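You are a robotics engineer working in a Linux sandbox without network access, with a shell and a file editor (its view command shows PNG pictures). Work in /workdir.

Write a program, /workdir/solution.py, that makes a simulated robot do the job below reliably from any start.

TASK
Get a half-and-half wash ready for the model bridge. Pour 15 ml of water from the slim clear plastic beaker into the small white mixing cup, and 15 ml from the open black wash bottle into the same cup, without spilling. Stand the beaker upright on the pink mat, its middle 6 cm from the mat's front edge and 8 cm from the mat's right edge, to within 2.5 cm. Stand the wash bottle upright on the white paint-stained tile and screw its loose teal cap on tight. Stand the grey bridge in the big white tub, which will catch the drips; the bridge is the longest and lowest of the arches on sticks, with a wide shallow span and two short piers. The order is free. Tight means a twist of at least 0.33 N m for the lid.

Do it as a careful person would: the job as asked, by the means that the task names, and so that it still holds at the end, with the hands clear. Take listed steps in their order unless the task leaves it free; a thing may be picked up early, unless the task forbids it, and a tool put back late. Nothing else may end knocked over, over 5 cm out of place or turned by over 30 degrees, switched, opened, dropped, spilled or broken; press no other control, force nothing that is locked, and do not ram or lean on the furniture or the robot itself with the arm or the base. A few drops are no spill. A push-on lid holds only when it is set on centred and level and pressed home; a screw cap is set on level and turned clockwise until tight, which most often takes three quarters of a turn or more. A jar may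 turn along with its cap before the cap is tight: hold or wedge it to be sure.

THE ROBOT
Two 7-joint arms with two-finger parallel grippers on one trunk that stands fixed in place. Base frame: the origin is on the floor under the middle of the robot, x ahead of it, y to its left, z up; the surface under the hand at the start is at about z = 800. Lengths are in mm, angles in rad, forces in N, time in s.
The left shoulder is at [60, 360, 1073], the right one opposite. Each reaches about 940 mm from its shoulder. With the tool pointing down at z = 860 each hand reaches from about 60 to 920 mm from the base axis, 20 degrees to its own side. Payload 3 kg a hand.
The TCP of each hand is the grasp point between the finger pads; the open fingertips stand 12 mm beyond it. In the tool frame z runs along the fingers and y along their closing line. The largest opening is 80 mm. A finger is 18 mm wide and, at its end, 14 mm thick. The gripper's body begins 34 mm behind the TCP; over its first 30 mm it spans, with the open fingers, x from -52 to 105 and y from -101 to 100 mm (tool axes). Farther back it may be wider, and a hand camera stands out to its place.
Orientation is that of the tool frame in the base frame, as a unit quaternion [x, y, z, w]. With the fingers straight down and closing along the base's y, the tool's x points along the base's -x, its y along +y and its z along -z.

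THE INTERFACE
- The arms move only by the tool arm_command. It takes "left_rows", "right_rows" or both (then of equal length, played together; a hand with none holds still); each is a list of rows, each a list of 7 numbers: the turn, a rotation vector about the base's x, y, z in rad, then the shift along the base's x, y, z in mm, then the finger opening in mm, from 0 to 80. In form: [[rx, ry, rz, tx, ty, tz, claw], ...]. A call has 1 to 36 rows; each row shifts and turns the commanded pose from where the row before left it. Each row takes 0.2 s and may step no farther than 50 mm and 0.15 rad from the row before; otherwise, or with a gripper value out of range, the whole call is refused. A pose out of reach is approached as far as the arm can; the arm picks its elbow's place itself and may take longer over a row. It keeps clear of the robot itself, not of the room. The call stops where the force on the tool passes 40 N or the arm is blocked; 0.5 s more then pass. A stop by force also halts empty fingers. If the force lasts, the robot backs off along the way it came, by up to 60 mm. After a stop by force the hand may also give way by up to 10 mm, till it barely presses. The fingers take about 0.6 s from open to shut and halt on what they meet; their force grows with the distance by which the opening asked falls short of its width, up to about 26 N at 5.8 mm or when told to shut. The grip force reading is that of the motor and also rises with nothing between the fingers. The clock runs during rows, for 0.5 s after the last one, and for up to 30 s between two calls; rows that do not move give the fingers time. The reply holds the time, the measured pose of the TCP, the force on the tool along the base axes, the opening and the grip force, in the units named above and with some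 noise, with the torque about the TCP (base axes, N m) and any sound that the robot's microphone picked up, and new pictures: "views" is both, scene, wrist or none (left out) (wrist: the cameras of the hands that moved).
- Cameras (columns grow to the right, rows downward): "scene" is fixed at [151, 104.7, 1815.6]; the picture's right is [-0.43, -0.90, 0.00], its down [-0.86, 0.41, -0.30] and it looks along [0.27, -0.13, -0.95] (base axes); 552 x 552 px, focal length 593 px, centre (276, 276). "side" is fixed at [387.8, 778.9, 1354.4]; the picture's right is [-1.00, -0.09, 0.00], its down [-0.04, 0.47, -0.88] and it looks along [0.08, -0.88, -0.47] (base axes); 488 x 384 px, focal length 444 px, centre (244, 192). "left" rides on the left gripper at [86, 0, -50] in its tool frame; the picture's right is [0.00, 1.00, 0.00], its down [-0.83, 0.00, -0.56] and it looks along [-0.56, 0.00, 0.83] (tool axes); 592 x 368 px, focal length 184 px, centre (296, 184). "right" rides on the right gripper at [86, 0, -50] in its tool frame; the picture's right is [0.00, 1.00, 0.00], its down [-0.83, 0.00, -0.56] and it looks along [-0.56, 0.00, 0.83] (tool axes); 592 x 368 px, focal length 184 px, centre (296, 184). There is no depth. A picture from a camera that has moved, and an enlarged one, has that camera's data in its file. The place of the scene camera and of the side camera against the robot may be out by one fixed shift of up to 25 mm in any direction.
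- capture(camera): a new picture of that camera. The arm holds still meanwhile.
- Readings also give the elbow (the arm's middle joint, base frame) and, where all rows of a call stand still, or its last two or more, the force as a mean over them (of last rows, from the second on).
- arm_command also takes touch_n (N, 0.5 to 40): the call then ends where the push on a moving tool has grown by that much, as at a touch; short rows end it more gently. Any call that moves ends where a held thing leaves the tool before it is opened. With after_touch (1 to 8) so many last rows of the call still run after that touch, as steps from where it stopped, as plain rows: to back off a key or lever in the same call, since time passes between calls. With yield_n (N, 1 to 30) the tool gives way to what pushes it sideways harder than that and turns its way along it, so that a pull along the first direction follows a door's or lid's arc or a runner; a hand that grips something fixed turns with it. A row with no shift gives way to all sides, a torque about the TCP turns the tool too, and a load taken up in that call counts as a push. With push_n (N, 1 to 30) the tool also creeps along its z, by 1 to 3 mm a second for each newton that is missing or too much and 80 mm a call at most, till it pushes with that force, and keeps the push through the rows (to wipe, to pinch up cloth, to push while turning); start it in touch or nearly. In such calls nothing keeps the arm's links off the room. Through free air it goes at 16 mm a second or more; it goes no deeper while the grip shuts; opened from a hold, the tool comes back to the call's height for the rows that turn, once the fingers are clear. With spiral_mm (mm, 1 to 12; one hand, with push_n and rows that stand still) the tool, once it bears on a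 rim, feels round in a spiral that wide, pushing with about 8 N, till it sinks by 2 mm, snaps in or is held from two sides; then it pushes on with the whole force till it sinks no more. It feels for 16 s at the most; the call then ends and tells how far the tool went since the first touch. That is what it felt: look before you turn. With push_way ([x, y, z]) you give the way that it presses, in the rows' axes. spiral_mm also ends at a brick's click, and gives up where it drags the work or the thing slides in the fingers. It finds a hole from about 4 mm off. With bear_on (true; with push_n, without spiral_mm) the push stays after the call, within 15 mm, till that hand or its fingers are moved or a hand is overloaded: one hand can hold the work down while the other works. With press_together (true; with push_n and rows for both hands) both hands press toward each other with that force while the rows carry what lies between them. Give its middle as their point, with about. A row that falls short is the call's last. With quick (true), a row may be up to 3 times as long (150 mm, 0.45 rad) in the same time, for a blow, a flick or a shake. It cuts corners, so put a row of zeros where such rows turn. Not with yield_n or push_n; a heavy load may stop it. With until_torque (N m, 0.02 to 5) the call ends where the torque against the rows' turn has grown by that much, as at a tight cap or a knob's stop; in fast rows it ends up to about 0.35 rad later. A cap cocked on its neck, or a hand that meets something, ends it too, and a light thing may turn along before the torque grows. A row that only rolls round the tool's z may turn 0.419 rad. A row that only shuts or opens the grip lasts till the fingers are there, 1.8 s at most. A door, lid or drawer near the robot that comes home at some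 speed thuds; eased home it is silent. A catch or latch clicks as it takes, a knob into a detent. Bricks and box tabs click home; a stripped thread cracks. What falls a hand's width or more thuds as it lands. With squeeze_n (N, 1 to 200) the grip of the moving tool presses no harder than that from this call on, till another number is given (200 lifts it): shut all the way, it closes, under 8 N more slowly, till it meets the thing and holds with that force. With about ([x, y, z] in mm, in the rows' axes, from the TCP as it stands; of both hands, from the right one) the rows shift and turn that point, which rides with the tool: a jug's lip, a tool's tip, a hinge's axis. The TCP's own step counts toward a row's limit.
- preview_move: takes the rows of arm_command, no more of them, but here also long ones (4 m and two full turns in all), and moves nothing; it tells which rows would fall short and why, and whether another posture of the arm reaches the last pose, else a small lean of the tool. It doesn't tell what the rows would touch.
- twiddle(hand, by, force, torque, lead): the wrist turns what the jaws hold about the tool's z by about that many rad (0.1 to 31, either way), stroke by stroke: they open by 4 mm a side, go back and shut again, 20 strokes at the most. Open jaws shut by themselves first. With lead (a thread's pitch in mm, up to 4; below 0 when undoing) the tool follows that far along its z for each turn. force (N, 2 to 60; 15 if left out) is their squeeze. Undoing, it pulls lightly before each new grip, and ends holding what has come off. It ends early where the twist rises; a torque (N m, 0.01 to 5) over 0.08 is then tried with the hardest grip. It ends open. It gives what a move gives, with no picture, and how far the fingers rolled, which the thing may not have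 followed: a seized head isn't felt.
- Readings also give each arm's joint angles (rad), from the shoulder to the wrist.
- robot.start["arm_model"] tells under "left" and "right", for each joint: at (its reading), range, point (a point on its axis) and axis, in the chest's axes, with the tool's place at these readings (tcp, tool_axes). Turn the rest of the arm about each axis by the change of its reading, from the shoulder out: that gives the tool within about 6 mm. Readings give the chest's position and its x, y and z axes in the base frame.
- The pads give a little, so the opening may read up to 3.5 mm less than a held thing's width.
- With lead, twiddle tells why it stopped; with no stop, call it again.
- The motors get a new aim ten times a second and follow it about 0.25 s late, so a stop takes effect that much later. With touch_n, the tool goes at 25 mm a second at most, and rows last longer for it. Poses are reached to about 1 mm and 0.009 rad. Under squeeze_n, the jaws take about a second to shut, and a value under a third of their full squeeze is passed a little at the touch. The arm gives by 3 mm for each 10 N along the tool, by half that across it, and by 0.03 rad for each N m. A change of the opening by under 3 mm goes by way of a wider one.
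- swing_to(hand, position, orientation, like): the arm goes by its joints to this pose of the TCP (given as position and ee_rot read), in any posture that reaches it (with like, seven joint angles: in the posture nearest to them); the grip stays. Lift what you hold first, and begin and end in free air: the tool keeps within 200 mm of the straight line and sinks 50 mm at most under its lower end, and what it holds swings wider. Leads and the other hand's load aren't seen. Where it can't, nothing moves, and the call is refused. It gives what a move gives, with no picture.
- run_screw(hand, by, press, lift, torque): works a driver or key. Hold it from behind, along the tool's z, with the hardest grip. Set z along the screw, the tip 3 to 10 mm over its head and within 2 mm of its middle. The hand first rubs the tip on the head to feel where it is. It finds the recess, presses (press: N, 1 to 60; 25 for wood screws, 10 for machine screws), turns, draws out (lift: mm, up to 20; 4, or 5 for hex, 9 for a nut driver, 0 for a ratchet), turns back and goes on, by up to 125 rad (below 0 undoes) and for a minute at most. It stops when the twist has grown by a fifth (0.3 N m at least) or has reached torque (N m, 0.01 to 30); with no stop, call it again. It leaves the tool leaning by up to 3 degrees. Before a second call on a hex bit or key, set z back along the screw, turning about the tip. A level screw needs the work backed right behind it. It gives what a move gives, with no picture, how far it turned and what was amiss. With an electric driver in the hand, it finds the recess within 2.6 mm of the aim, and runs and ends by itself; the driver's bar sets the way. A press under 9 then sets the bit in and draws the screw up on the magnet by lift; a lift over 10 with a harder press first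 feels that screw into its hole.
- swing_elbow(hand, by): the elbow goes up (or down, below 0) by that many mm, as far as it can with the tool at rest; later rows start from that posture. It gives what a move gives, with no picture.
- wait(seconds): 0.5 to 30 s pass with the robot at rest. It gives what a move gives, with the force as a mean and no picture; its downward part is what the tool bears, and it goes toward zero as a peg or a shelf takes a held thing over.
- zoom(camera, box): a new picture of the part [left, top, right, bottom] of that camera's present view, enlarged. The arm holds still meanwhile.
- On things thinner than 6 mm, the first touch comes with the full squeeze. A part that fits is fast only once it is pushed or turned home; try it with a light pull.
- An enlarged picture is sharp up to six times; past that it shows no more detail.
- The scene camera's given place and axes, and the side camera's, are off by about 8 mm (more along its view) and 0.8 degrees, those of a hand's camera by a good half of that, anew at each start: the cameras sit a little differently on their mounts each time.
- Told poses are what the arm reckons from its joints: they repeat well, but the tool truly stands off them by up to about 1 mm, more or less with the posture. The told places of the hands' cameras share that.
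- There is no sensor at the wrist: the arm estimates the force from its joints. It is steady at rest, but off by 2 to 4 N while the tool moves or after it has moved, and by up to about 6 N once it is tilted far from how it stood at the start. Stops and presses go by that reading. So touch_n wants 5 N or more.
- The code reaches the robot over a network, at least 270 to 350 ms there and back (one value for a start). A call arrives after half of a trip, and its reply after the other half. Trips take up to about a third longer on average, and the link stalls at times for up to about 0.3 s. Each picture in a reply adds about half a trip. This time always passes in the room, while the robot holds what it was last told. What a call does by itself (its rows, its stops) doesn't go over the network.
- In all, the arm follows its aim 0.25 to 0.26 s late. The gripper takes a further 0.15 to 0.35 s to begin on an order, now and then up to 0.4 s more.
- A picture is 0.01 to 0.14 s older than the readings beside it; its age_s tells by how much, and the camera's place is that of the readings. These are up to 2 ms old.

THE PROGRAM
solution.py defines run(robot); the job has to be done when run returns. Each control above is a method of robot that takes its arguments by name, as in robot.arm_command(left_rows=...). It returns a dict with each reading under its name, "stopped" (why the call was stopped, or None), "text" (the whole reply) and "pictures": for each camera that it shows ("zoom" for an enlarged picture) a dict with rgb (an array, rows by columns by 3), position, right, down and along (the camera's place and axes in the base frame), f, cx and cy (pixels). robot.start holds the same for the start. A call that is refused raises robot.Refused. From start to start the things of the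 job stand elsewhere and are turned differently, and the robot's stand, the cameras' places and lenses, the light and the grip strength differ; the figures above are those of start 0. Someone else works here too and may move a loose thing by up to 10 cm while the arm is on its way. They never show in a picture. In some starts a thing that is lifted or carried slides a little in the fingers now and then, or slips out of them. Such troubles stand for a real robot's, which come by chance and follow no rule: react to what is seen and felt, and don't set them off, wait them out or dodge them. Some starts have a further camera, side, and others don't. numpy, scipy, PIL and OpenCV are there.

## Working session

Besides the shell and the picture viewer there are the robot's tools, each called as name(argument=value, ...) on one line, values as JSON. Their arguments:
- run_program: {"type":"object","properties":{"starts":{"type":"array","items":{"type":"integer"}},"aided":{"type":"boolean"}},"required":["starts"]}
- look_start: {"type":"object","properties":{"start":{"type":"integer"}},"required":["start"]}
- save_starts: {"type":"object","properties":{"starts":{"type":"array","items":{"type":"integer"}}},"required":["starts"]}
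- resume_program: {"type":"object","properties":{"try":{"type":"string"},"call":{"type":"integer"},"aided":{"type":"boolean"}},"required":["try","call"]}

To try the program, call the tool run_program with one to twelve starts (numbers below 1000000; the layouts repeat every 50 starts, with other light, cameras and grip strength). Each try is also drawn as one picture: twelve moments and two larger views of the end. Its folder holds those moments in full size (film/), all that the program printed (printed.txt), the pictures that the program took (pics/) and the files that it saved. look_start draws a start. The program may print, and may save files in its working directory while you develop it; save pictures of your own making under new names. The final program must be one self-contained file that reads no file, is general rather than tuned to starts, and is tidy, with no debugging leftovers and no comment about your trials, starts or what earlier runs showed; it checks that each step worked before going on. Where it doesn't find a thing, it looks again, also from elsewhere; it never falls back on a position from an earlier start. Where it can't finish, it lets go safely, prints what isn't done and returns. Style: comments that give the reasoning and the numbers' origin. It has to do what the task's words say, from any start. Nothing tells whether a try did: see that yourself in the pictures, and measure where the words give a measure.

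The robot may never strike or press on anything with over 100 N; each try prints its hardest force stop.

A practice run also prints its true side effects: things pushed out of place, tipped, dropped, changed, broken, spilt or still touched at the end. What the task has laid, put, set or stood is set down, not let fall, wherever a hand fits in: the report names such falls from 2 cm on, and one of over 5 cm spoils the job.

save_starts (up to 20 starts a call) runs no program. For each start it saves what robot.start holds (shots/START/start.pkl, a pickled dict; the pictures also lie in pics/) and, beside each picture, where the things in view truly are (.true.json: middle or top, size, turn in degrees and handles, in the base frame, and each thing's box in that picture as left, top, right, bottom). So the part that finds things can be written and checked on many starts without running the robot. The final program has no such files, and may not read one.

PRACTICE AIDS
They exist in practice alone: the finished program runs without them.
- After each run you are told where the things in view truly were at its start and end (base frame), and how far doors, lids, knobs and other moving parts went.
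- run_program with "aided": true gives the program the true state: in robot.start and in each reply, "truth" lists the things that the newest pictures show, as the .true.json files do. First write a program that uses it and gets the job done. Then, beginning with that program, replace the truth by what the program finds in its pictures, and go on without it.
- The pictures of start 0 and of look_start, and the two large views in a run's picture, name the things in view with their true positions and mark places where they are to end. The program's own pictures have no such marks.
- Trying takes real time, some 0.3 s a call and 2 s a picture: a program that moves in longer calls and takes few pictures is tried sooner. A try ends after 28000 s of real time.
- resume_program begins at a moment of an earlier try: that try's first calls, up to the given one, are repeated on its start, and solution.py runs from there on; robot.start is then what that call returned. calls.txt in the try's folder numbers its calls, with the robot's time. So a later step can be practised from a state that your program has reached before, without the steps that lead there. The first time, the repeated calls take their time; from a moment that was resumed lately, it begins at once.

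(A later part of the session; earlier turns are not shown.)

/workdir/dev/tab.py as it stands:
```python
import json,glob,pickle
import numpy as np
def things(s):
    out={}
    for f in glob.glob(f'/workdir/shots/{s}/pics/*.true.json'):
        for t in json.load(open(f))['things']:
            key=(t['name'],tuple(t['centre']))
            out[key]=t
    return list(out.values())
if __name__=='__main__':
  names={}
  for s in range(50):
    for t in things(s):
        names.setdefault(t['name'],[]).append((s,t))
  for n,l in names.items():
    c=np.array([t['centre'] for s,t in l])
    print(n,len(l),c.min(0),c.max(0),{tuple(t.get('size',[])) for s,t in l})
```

View /workdir/v/a.png

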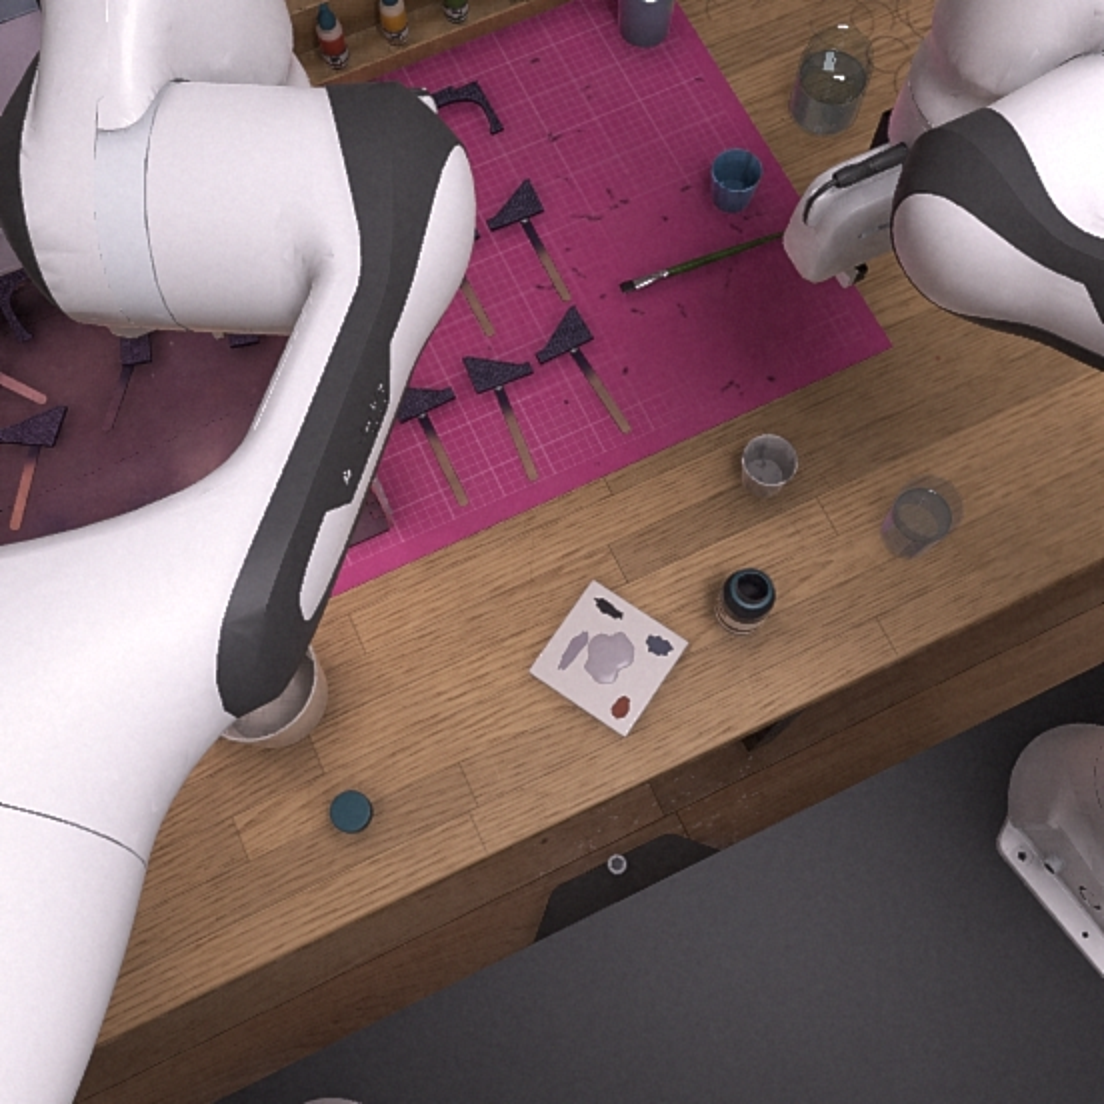

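View /workdir/v/b.png

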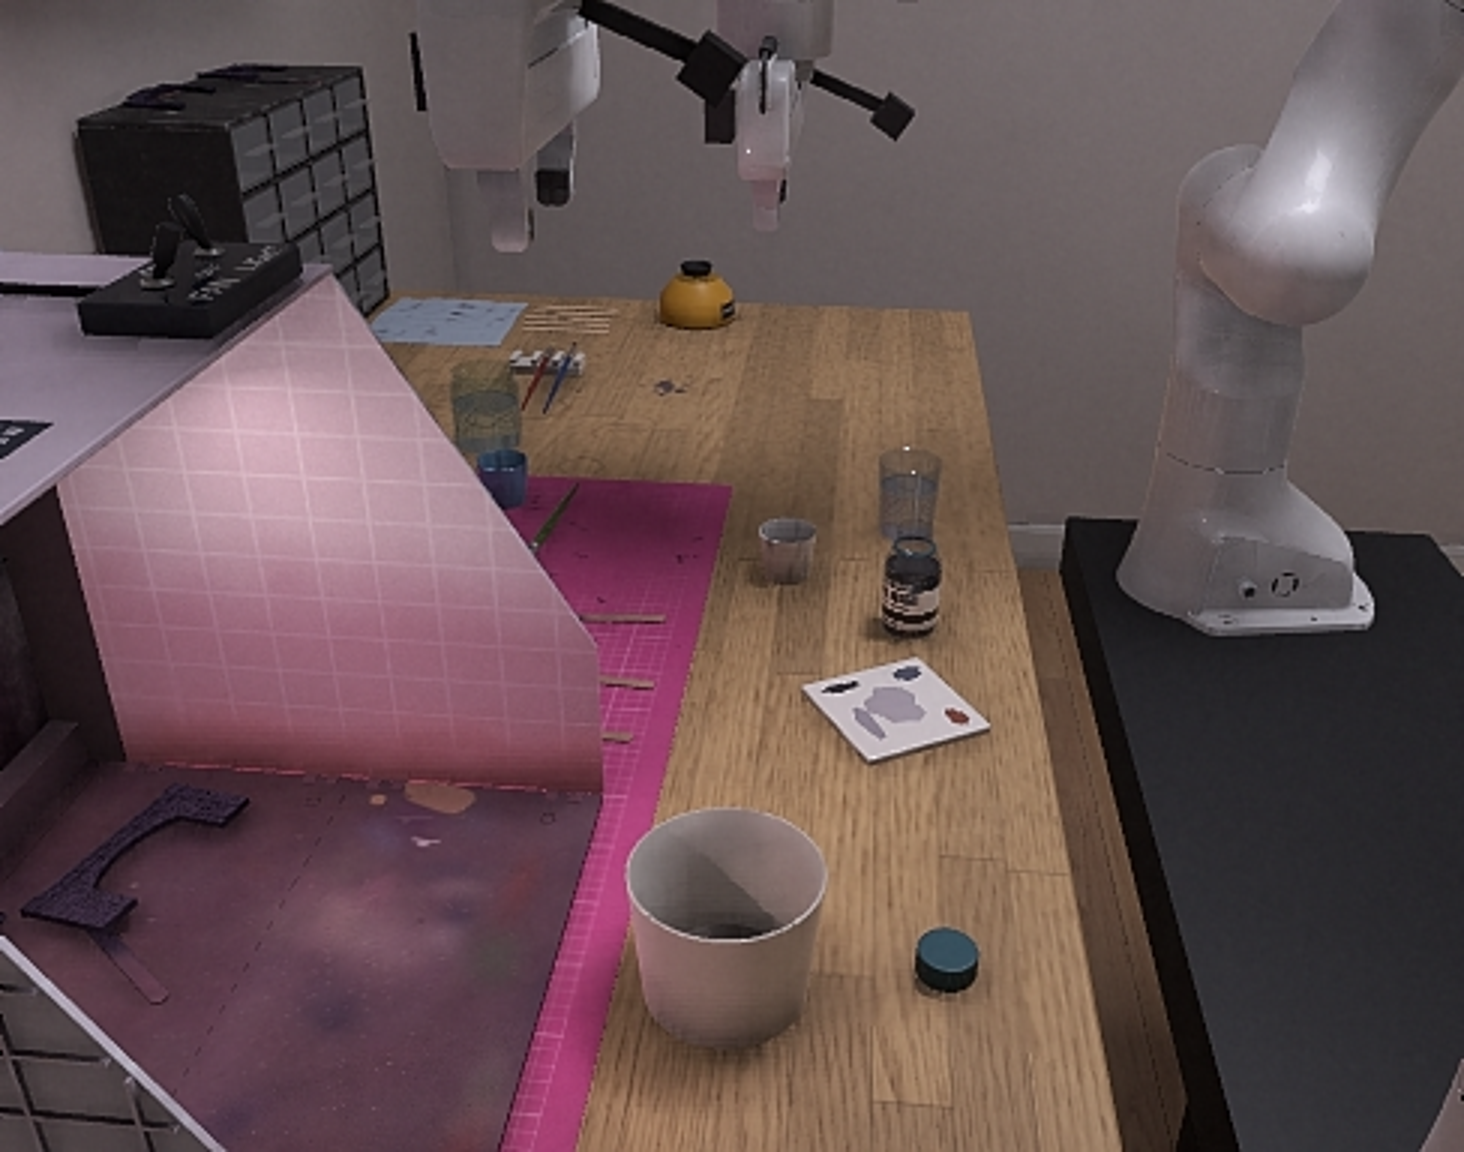

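View /workdir/v/c.png

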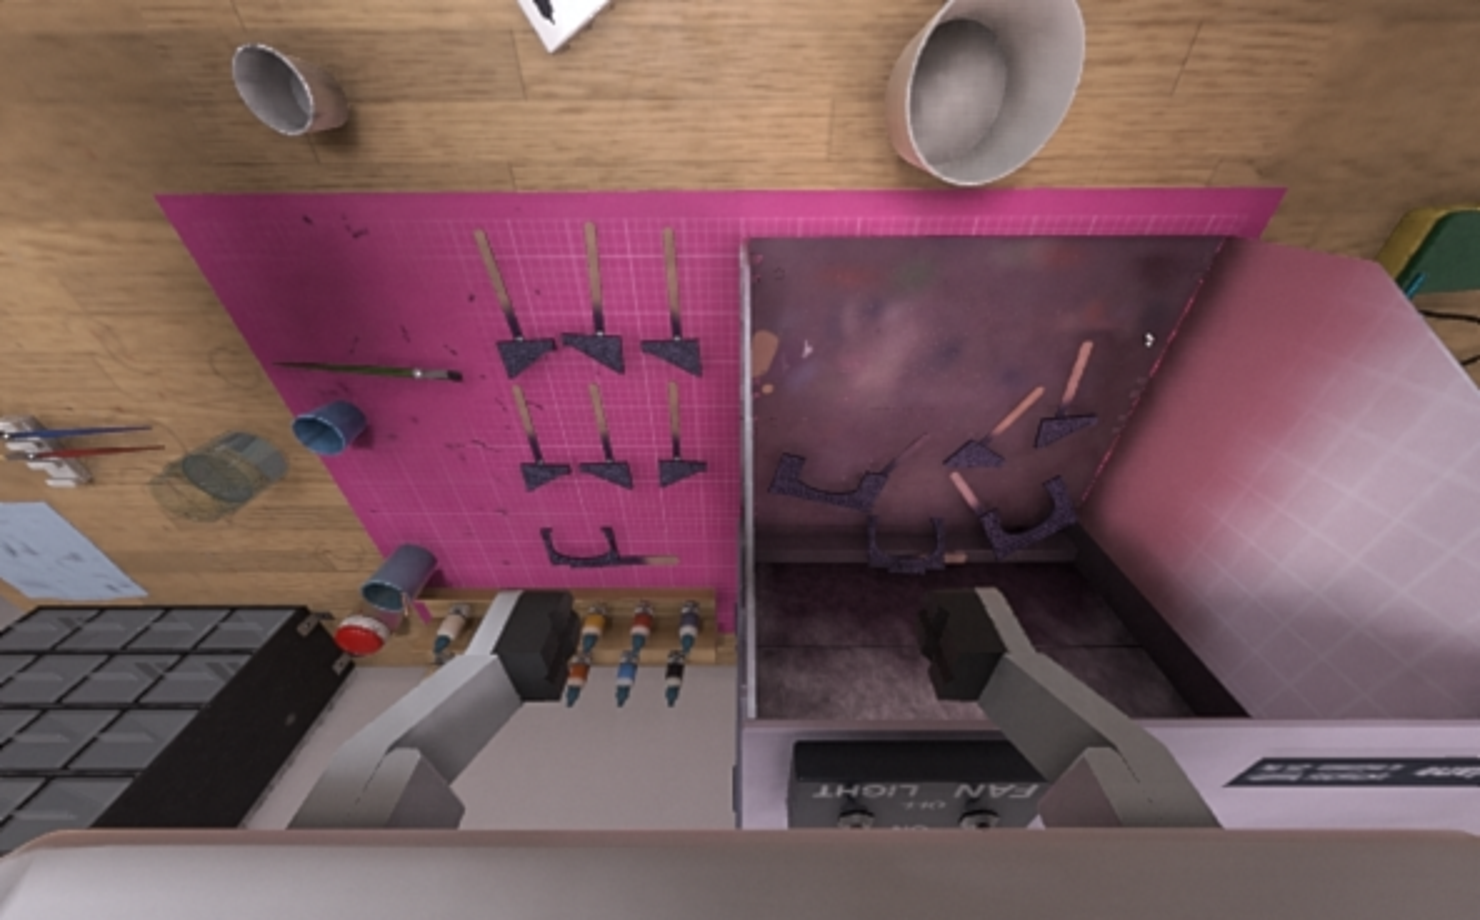

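```bash
cd /workdir && cat > dev/tab2.py <<'E'
from tab import *
for s in range(50):
    T=things(s)
    g=lambda n:[t for t in T if t['name']==n]
    m=np.array(g('craft mat')[0]['centre'])
    d=pickle.load(open(f'/workdir/shots/{s}/start.pkl','rb'))
    cup=[t for t in g('mixing cup') if abs(t['centre'][0]-m[0]+90)>3 or abs(t['centre'][1]-m[1]+410)>3]
    f=lambda l:('%4d,%4d'%tuple(l[0]['centre'][:2]) if l else '   ----  ')
    b=g('low model bridge arch')[0]
    print('%2d'%s,'mat',f(g('craft mat')),g('craft mat')[0]['yaw'],'| bk',f(g('water beaker')),'| cup',f(cup),'| bot',f(g('wash bottle')),'| tile',f(g('palette tile')),g('palette tile')[0]['centre'][2],'| tub',f(g('slop tub')),'| lid',f(g('lid')),'| br',(np.array(b['centre'])-m)[:2],b['yaw'],b['tilt'], 'side' in d['pictures'])
for s in range(0,50):
    d=pickle.load(open(f'/workdir/shots/{s}/start.pkl','rb'))
    P=d['pictures']
    print(s,d['left_position'],d['right_position'],[(np.round(P[c]['position']).tolist(),P[c]['f']) for c in ['scene','side']],P['left']['f'],P['right']['f'],P['left']['rgb'].shape)
E
cd dev; python3 tab2.py
```

```text
 0 mat  800,  70 -90.0 | bk  335,-318 | cup  437,-228 | bot  335,-150 | tile  347, -29 803.0 | tub  440, 243 | lid    ----   | br [-29. 139.] -104.0 5 True
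 1 mat  800, -30 -90.0 | bk  447,-580 | cup  428,-163 | bot  281, -47 | tile  441,  24 803.0 | tub  358, 439 | lid    ----   | br [-29. 139.] -104.0 5 True
 2 mat  850, -30 -90.0 | bk  405,-203 | cup  344,-345 | bot  375, -99 | tile  466,  53 803.0 | tub  424, 275 | lid  370, 120 | br [-29. 139.] -104.0 5 True
 3 mat  850, -30 -90.0 | bk  382,-531 | cup  349,-181 | bot  317,  54 | tile  435, -56 803.0 | tub  463, 117 | lid  370, 120 | br [-29. 139.] -104.0 5 True
 4 mat  900,  70 -90.0 | bk  449,-124 | cup  552,-215 | bot  417, -19 | tile  539, 134 803.0 | tub  547, 412 | lid  420, 220 | br [-29. 139.] -104.0 5 True
 5 mat  850,  20 -90.0 | bk  393, -92 | cup  415,-283 | bot  531, 191 | tile  395,  36 803.0 | tub  346, 346 | lid  370, 170 | br [-29. 139.] -104.0 5 True
 6 mat  900,  20 -90.0 | bk  442,-125 | cup  379,-287 | bot  555, -75 | tile  467,  88 803.0 | tub  519, 403 | lid  420, 170 | br [-29. 139.] -104.0 5 True
 7 mat  850,  20 -90.0 | bk  573,-498 | cup  415,-148 | bot  495,-161 | tile  376, -25 803.0 | tub  484, 394 | lid    ----   | br [-29. 139.] -104.0 5 True
 8 mat  850,  20 -90.0 | bk  564,-507 | cup  488,-134 | bot  331,  71 | tile  491, 160 805.0 | tub  434, 320 | lid  370, 170 | br [-29. 139.] -104.0 5 True
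 9 mat  850,  20 -90.0 | bk  420,-363 | cup  367,-260 | bot  329,-103 | tile  378,   8 803.0 | tub  452, 288 | lid  370, 170 | br [-29. 139.] -104.0 5 True
10 mat  900, 170 -90.0 | bk  368,-205 | cup  408,-128 | bot  511,   3 | tile  392, 103 803.0 | tub  543, 288 | lid  420, 320 | br [-28. 139.] -104.0 5 True
11 mat  800, -30 -90.0 | bk  416,-155 | cup  305,-362 | bot  461, 114 | tile  304, -96 803.0 | tub  297, 341 | lid    ----   | br [-29. 139.] -104.0 5 True
12 mat  850, -80 -90.0 | bk  380,-390 | cup  484,-358 | bot  389,-109 | tile  389,-218 803.0 | tub  341, 324 | lid  370,  70 | br [-29. 139.] -104.0 5 True
13 mat  800, -30 -90.0 | bk  293,-379 | cup  368, -92 | bot  288,-210 | tile  450, 181 805.0 | tub  291, 389 | lid  320, 120 | br [-29. 139.] -104.0 5 True
14 mat  900, 170 -90.0 | bk  388,-282 | cup  561,-260 | bot  521, 222 | tile  444,   6 803.0 | tub  419, 472 | lid  420, 320 | br [-28. 139.] -104.0 5 True
15 mat  900,  20 -90.0 | bk  563,-257 | cup  431,-153 | bot  484,  83 | tile  426, -35 803.0 | tub  439, 459 | lid  420, 170 | br [-29. 139.] -104.0 5 True
16 mat  850,  20 -90.0 | bk  320,-275 | cup  511,-197 | bot  340,-186 | tile  402, -76 803.0 | tub  402, 315 | lid  370, 170 | br [-29. 139.] -104.0 5 True
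17 mat  750,  20 -90.0 | bk  322,-517 | cup  268,-126 | bot  371, -55 | tile  250,  23 803.0 | tub  348, 453 | lid    ----   | br [-29. 139.] -104.0 5 True
18 mat  850,  20 -90.0 | bk  385,-204 | cup  310,-180 | bot  472, -68 | tile  366, -43 803.0 | tub  452, 386 | lid  370, 170 | br [-29. 139.] -104.0 5 True
19 mat  800, -30 -90.0 | bk  346,-550 | cup  276,-268 | bot  435,  43 | tile  325,-133 803.0 | tub  429, 341 | lid  320, 120 | br [-29. 139.] -104.0 5 True
20 mat  900,  70 -90.0 | bk  550,-268 | cup  455,-257 | bot  540,-123 | tile  432,   0 803.0 | tub  527, 409 | lid  420, 220 | br [-28. 139.] -104.0 5 True
21 mat  850, -30 -90.0 | bk  505,-286 | cup  420,-295 | bot  341,-164 | tile  484, 135 803.0 | tub  439, 301 | lid    ----   | br [-29. 139.] -104.0 5 True
22 mat  850,  20 -90.0 | bk  327,-455 | cup  512,-201 | bot  396,-127 | tile  359,  74 803.0 | tub  446, 451 | lid    ----   | br [-29. 139.] -104.0 5 True
23 mat  800,  20 -90.0 | bk  352,-256 | cup  444,-118 | bot  408, 119 | tile  316, -48 803.0 | tub  411, 345 | lid    ----   | br [-29. 139.] -104.0 5 True
24 mat  850,  20 -90.0 | bk  427,-159 | cup  425, -33 | bot  348,  33 | tile  471, 125 803.0 | tub  477, 392 | lid  370, 170 | br [-29. 139.] -104.0 5 True
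25 mat  900,  70 -90.0 | bk  476,-136 | cup  397,-230 | bot  459,  -2 | tile  472, 131 803.0 | tub  398, 362 | lid  420, 220 | br [-28. 139.] -104.0 5 True
26 mat  850,  70 -90.0 | bk  424,-229 | cup  398,  -4 | bot  527,-111 | tile  496, 177 805.0 | tub  391, 443 | lid  370, 220 | br [-28. 139.] -104.0 5 True
27 mat  850,  20 -90.0 | bk  499,-345 | cup  377,-362 | bot  453, -97 | tile  369,  11 803.0 | tub  448, 367 | lid  370, 170 | br [-29. 139.] -104.0 5 True
28 mat  850,  20 -90.0 | bk  440,-275 | cup  344,-297 | bot  513,-164 | tile  379, -94 803.0 | tub  433, 351 | lid  370, 170 | br [-29. 139.] -104.0 5 True
29 mat  850,  70 -90.0 | bk  507,-407 | cup  412,-192 | bot  517, 121 | tile  356,  93 803.0 | tub  392, 379 | lid  370, 220 | br [-28. 139.] -104.0 5 True
30 mat  900, -30 -90.0 | bk  380,-292 | cup  488,-319 | bot  366,-114 | tile  417,  -1 803.0 | tub  419, 392 | lid  420, 120 | br [-29. 139.] -104.0 5 True
31 mat  900, -30 -90.0 | bk  438,-460 | cup  428,-351 | bot  494,  17 | tile  440,-165 803.0 | tub  453, 297 | lid  420, 120 | br [-29. 139.] -104.0 5 True
32 mat  850,  20 -90.0 | bk  404,-160 | cup  480,-190 | bot  483, -88 | tile  430,  67 803.0 | tub  368, 266 | lid    ----   | br [-29. 139.] -104.0 5 True
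33 mat  850,  20 -90.0 | bk  508,-208 | cup  325,-125 | bot  444, -56 | tile  496,  91 805.0 | tub  454, 378 | lid    ----   | br [-29. 139.] -104.0 5 True
34 mat  850,  70 -90.0 | bk  454,-269 | cup  373,-317 | bot  338,-169 | tile  393, -12 803.0 | tub  372, 459 | lid  370, 220 | br [-28. 139.] -104.0 5 True
35 mat  850,  20 -90.0 | bk  419,-282 | cup  354,-179 | bot  511,-227 | tile  356, -58 803.0 | tub  494, 207 | lid  370, 170 | br [-29. 139.] -104.0 5 True
36 mat  850,  70 -90.0 | bk  368,-279 | cup  390,-145 | bot  495,  95 | tile  352, -23 803.0 | tub  376, 117 | lid  370, 220 | br [-28. 139.] -104.0 5 True
37 mat  800,  20 -90.0 | bk  303,-254 | cup  470,-350 | bot  464,  30 | tile  428,-149 803.0 | tub  348, 303 | lid  320, 170 | br [-29. 139.] -104.0 5 True
38 mat  850,  20 -90.0 | bk  448,-425 | cup  351,-305 | bot  365,-211 | tile  401, -37 803.0 | tub  417, 413 | lid  370, 170 | br [-29. 139.] -104.0 5 True
39 mat  900,  70 -90.0 | bk  399,-371 | cup  438,-216 | bot  473,   2 | tile  550, 153 805.0 | tub  490, 359 | lid  420, 220 | br [-29. 139.] -104.0 5 True
40 mat  900, -30 -90.0 | bk  447,-523 | cup  474,-195 | bot  535,  70 | tile  415, -67 803.0 | tub  424, 336 | lid  420, 120 | br [-29. 139.] -104.0 5 True
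41 mat  900,  70 -90.0 | bk  410,-152 | cup  408, -70 | bot  547,-192 | tile  384, 127 803.0 | tub  544, 181 | lid  420, 220 | br [-29. 139.] -104.0 5 True
42 mat  850,  20 -90.0 | bk  437,-431 | cup  496,-146 | bot  363, 109 | tile  430, -13 803.0 | tub  351, 344 | lid    ----   | br [-29. 139.] -104.0 5 True
43 mat  850,  20 -90.0 | bk  434,-357 | cup  329,-267 | bot  387, -82 | tile  372,  49 803.0 | tub  452, 406 | lid  370, 170 | br [-29. 139.] -104.0 5 True
44 mat  900, -30 -90.0 | bk  444,-267 | cup  368,-367 | bot  502,-118 | tile  535,  75 805.0 | tub  387, 329 | lid  420, 120 | br [-29. 139.] -104.0 5 True
45 mat  900,  70 -90.0 | bk  543,-317 | cup  414,-124 | bot  566,-212 | tile  464,  60 803.0 | tub  433, 387 | lid  420, 220 | br [-28. 139.] -104.0 5 True
46 mat  800,  70 -90.0 | bk  389,-371 | cup  279,-158 | bot  456,  95 | tile  302, 106 803.0 | tub  294, 418 | lid    ----   | br [-28. 139.] -104.0 5 True
47 mat  900,  20 -90.0 | bk  438,-363 | cup  363,-119 | bot  379,-198 | tile  553, 199 805.0 | tub  506, 367 | lid  420, 170 | br [-29. 139.] -104.0 5 True
48 mat  800,  70 -90.0 | bk  469,-429 | cup  445, -23 | bot  309, -60 | tile  432,  94 805.0 | tub  361, 319 | lid    ----   | br [-28. 139.] -104.0 5 True
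49 mat  800,  20 -90.0 | bk  288,-387 | cup  352,-278 | bot  395,-184 | tile  434,  55 803.0 | tub  422, 461 | lid  320, 170 | br [-29. 139.] -104.0 5 True
0 [556.9, 89.8, 1184.1] [461.8, -303.2, 1098.6] [([151.0, 105.0, 1816.0], 593.2), ([388.0, 779.0, 1354.0], 444.5)] 183.7 183.7 (368, 592, 3)
1 [599.4, 173.9, 1168.1] [507.9, -276.8, 1099.5] [([185.0, -256.0, 2010.0], 488.0), ([333.0, -1388.0, 1435.0], 527.5)] 183.7 183.7 (368, 592, 3)
2 [554.8, 147.3, 1155.9] [476.3, -295.2, 1137.2] [([280.0, 329.0, 2203.0], 719.6), ([132.0, -873.0, 1169.0], 467.6)] 183.7 183.7 (368, 592, 3)
3 [595.7, 104.2, 1106.4] [528.6, -343.3, 1146.1] [([383.0, -266.0, 1928.0], 433.0), ([268.0, 708.0, 1153.0], 355.4)] 183.7 183.7 (368, 592, 3)
4 [494.5, 216.1, 1158.8] [639.9, -185.9, 1119.4] [([474.0, 166.0, 1853.0], 501.9), ([55.0, 745.0, 1171.0], 443.5)] 183.7 183.7 (368, 592, 3)
5 [475.5, 286.4, 1147.1] [623.4, -173.1, 1145.3] [([141.0, 117.0, 1876.0], 515.6), ([369.0, -1252.0, 1294.0], 527.5)] 183.7 183.7 (368, 592, 3)
6 [491.7, 214.1, 1160.0] [498.5, -197.9, 1141.3] [([458.0, 186.0, 1893.0], 434.3), ([8.0, 677.0, 1337.0], 489.1)] 183.7 183.7 (368, 592, 3)
7 [553.6, 84.3, 1188.7] [589.8, -309.0, 1129.1] [([278.0, 191.0, 1928.0], 526.3), ([71.0, 793.0, 1268.0], 501.6)] 183.7 183.7 (368, 592, 3)
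8 [611.6, 198.9, 1094.2] [563.6, -180.1, 1131.3] [([184.0, -115.0, 1900.0], 407.1), ([120.0, 740.0, 1277.0], 524.4)] 183.7 183.7 (368, 592, 3)
9 [548.9, 149.1, 1138.3] [543.7, -291.9, 1138.8] [([277.0, 40.0, 1866.0], 503.3), ([172.0, 726.0, 1361.0], 423.6)] 183.7 183.7 (368, 592, 3)
10 [463.9, 272.5, 1133.3] [505.3, -153.3, 1099.5] [([594.0, 289.0, 1912.0], 487.1), ([25.0, 772.0, 1362.0], 408.2)] 183.7 183.7 (368, 592, 3)
11 [637.6, 192.7, 1149.8] [456.9, -248.1, 1094.5] [([260.0, -81.0, 1955.0], 462.8), ([221.0, -904.0, 1286.0], 472.3)] 183.7 183.7 (368, 592, 3)
12 [406.5, 56.0, 1105.6] [372.6, -355.5, 1165.4] [([294.0, -56.0, 2007.0], 488.4), ([713.0, -1016.0, 1219.0], 527.5)] 183.7 183.7 (368, 592, 3)
13 [406.0, 60.7, 1093.5] [585.9, -310.5, 1094.9] [([882.0, 263.0, 2262.0], 713.5), ([154.0, -922.0, 1194.0], 525.2)] 183.7 183.7 (368, 592, 3)
14 [476.7, 271.2, 1118.3] [551.4, -170.4, 1138.3] [([708.0, 592.0, 2257.0], 747.3), ([-67.0, 799.0, 1388.0], 518.5)] 183.7 183.7 (368, 592, 3)
15 [650.7, 245.8, 1098.4] [485.8, -218.0, 1167.2] [([372.0, 214.0, 1944.0], 483.2), ([-73.0, 740.0, 1291.0], 524.3)] 183.7 183.7 (368, 592, 3)
16 [544.5, 93.2, 1145.4] [530.5, -356.2, 1136.9] [([451.0, 97.0, 2275.0], 758.3), ([127.0, -823.0, 1225.0], 448.4)] 183.7 183.7 (368, 592, 3)
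17 [538.3, 118.4, 1155.4] [466.8, -222.0, 1094.2] [([504.0, -105.0, 2004.0], 445.8), ([192.0, -990.0, 1154.0], 499.8)] 183.7 183.7 (368, 592, 3)
18 [543.9, 210.9, 1127.2] [498.1, -194.3, 1165.4] [([176.0, -55.0, 1843.0], 491.5), ([426.0, -826.0, 1240.0], 457.5)] 183.7 183.7 (368, 592, 3)
19 [522.9, 175.2, 1177.6] [572.0, -352.3, 1149.7] [([53.0, -304.0, 2251.0], 665.8), ([100.0, -966.0, 1215.0], 456.2)] 183.7 183.7 (368, 592, 3)
20 [588.8, 161.0, 1116.7] [488.6, -220.1, 1098.5] [([412.0, 211.0, 2229.0], 619.9), ([256.0, 838.0, 1345.0], 449.4)] 183.7 183.7 (368, 592, 3)
21 [627.1, 204.1, 1170.7] [584.4, -354.7, 1107.8] [([165.0, 17.0, 1858.0], 576.6), ([478.0, -900.0, 1286.0], 452.5)] 183.7 183.7 (368, 592, 3)
22 [627.8, 187.1, 1142.8] [527.2, -276.6, 1122.6] [([584.0, 295.0, 1975.0], 454.2), ([-12.0, -1165.0, 1504.0], 527.5)] 183.7 183.7 (368, 592, 3)
23 [573.6, 287.8, 1095.4] [525.5, -240.3, 1095.5] [([203.0, 36.0, 1846.0], 534.5), ([94.0, 746.0, 1316.0], 506.9)] 183.7 183.7 (368, 592, 3)
24 [524.4, 219.7, 1156.0] [624.2, -209.1, 1142.7] [([252.0, 140.0, 1838.0], 450.5), ([19.0, 672.0, 1359.0], 460.1)] 183.7 183.7 (368, 592, 3)
25 [566.6, 281.4, 1094.8] [609.8, -298.8, 1178.3] [([461.0, 66.0, 1940.0], 533.6), ([64.0, 809.0, 1254.0], 506.1)] 183.7 183.7 (368, 592, 3)
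26 [529.8, 248.9, 1149.3] [521.5, -159.1, 1178.2] [([327.0, 39.0, 1930.0], 563.5), ([887.0, -716.0, 1338.0], 527.5)] 183.7 183.7 (368, 592, 3)
27 [529.4, 148.8, 1182.7] [594.6, -344.8, 1166.0] [([221.0, 26.0, 1885.0], 490.8), ([527.0, -1203.0, 1352.0], 527.5)] 183.7 183.7 (368, 592, 3)
28 [524.0, 146.3, 1188.1] [561.3, -380.5, 1175.5] [([273.0, -34.0, 1908.0], 542.9), ([95.0, -746.0, 1345.0], 444.6)] 183.7 183.7 (368, 592, 3)
29 [481.4, 252.4, 1189.8] [524.8, -237.9, 1180.7] [([269.0, -302.0, 1878.0], 501.8), ([786.0, -876.0, 1248.0], 501.2)] 183.7 183.7 (368, 592, 3)
30 [677.8, 131.2, 1106.3] [563.5, -341.7, 1094.5] [([209.0, 433.0, 2226.0], 604.8), ([58.0, -750.0, 1371.0], 444.8)] 183.7 183.7 (368, 592, 3)
31 [505.8, 128.0, 1112.7] [499.5, -359.7, 1170.6] [([469.0, 80.0, 1973.0], 512.5), ([128.0, 734.0, 1360.0], 475.0)] 183.7 183.7 (368, 592, 3)
32 [615.1, 202.9, 1180.5] [585.6, -338.9, 1118.7] [([184.0, -25.0, 1877.0], 518.5), ([-10.0, 700.0, 1276.0], 527.5)] 183.7 183.7 (368, 592, 3)
33 [636.7, 230.4, 1172.9] [609.2, -301.8, 1187.1] [([361.0, 130.0, 1904.0], 636.2), ([899.0, -784.0, 1241.0], 500.7)] 183.7 183.7 (368, 592, 3)
34 [541.1, 205.7, 1092.4] [593.2, -292.2, 1160.7] [([319.0, 312.0, 1941.0], 477.1), ([218.0, -1169.0, 1323.0], 527.5)] 183.7 183.7 (368, 592, 3)
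35 [507.0, 121.1, 1183.3] [560.6, -329.0, 1153.5] [([204.0, 244.0, 2147.0], 755.7), ([249.0, 738.0, 1261.0], 416.1)] 183.7 183.7 (368, 592, 3)
36 [542.4, 175.4, 1134.6] [571.5, -215.9, 1093.8] [([296.0, 18.0, 1866.0], 576.7), ([188.0, 800.0, 1159.0], 416.6)] 183.7 183.7 (368, 592, 3)
37 [499.2, 171.1, 1174.5] [449.2, -288.4, 1117.6] [([280.0, 58.0, 1911.0], 493.7), ([266.0, -872.0, 1262.0], 486.9)] 183.7 183.7 (368, 592, 3)
38 [552.8, 111.3, 1189.6] [530.9, -323.6, 1191.0] [([422.0, 116.0, 1996.0], 458.8), ([48.0, -809.0, 1342.0], 454.9)] 183.7 183.7 (368, 592, 3)
39 [558.1, 301.5, 1170.0] [488.0, -236.1, 1092.3] [([489.0, -182.0, 1961.0], 496.1), ([-6.0, 723.0, 1382.0], 527.5)] 183.7 183.7 (368, 592, 3)
40 [596.0, 163.4, 1133.4] [529.6, -272.7, 1199.4] [([244.0, -284.0, 1949.0], 441.6), ([19.0, 729.0, 1304.0], 479.5)] 183.7 183.7 (368, 592, 3)
41 [585.9, 236.5, 1161.3] [628.6, -277.4, 1116.0] [([252.0, 30.0, 1837.0], 491.5), ([267.0, 784.0, 1262.0], 397.3)] 183.7 183.7 (368, 592, 3)
42 [622.9, 207.9, 1108.2] [593.1, -271.9, 1100.4] [([310.0, -104.0, 1961.0], 549.7), ([140.0, -843.0, 1393.0], 432.1)] 183.7 183.7 (368, 592, 3)
43 [541.5, 163.4, 1106.8] [557.9, -244.4, 1096.3] [([318.0, 441.0, 2208.0], 721.9), ([530.0, -863.0, 1224.0], 474.9)] 183.7 183.7 (368, 592, 3)
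44 [551.8, 180.2, 1098.6] [461.7, -294.1, 1151.2] [([186.0, 362.0, 2239.0], 691.0), ([838.0, -916.0, 1274.0], 497.7)] 183.7 183.7 (368, 592, 3)
45 [614.3, 235.8, 1130.1] [611.1, -340.7, 1094.2] [([346.0, 134.0, 1931.0], 567.9), ([-17.0, 772.0, 1243.0], 516.2)] 183.7 183.7 (368, 592, 3)
46 [630.1, 291.9, 1118.9] [635.3, -198.0, 1149.4] [([191.0, 74.0, 1942.0], 610.2), ([200.0, -859.0, 1269.0], 465.5)] 183.7 183.7 (368, 592, 3)
47 [587.4, 150.8, 1128.5] [469.5, -259.5, 1148.8] [([455.0, 350.0, 2238.0], 703.1), ([111.0, 780.0, 1326.0], 484.4)] 183.7 183.7 (368, 592, 3)
48 [609.5, 210.8, 1099.5] [557.3, -257.2, 1193.8] [([19.0, -297.0, 2190.0], 742.3), ([339.0, 817.0, 1361.0], 403.7)] 183.7 183.7 (368, 592, 3)
49 [332.7, 44.1, 1151.8] [522.9, -376.6, 1154.9] [([482.0, 377.0, 1937.0], 530.0), ([-91.0, -1092.0, 1454.0], 527.5)] 183.7 183.7 (368, 592, 3)
```

```bash
cd /workdir && python3 -c "
from PIL import Image
W=Image.new('RGB',(552*3,552*3))
for i in range(9):
    W.paste(Image.open(f'/workdir/shots/{i+1}/pics/000_scene.png'),(552*(i%3),552*(i//3)))
W.save('v/a.png')
W=Image.new('RGB',(592*3,368*3))
for i in range(9):
    W.paste(Image.open(f'/workdir/shots/{i+1}/pics/000_left.png'),(592*(i%3),368*(i//3)))
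W.save('v/b.png')
"
```

```text
(no output)
```

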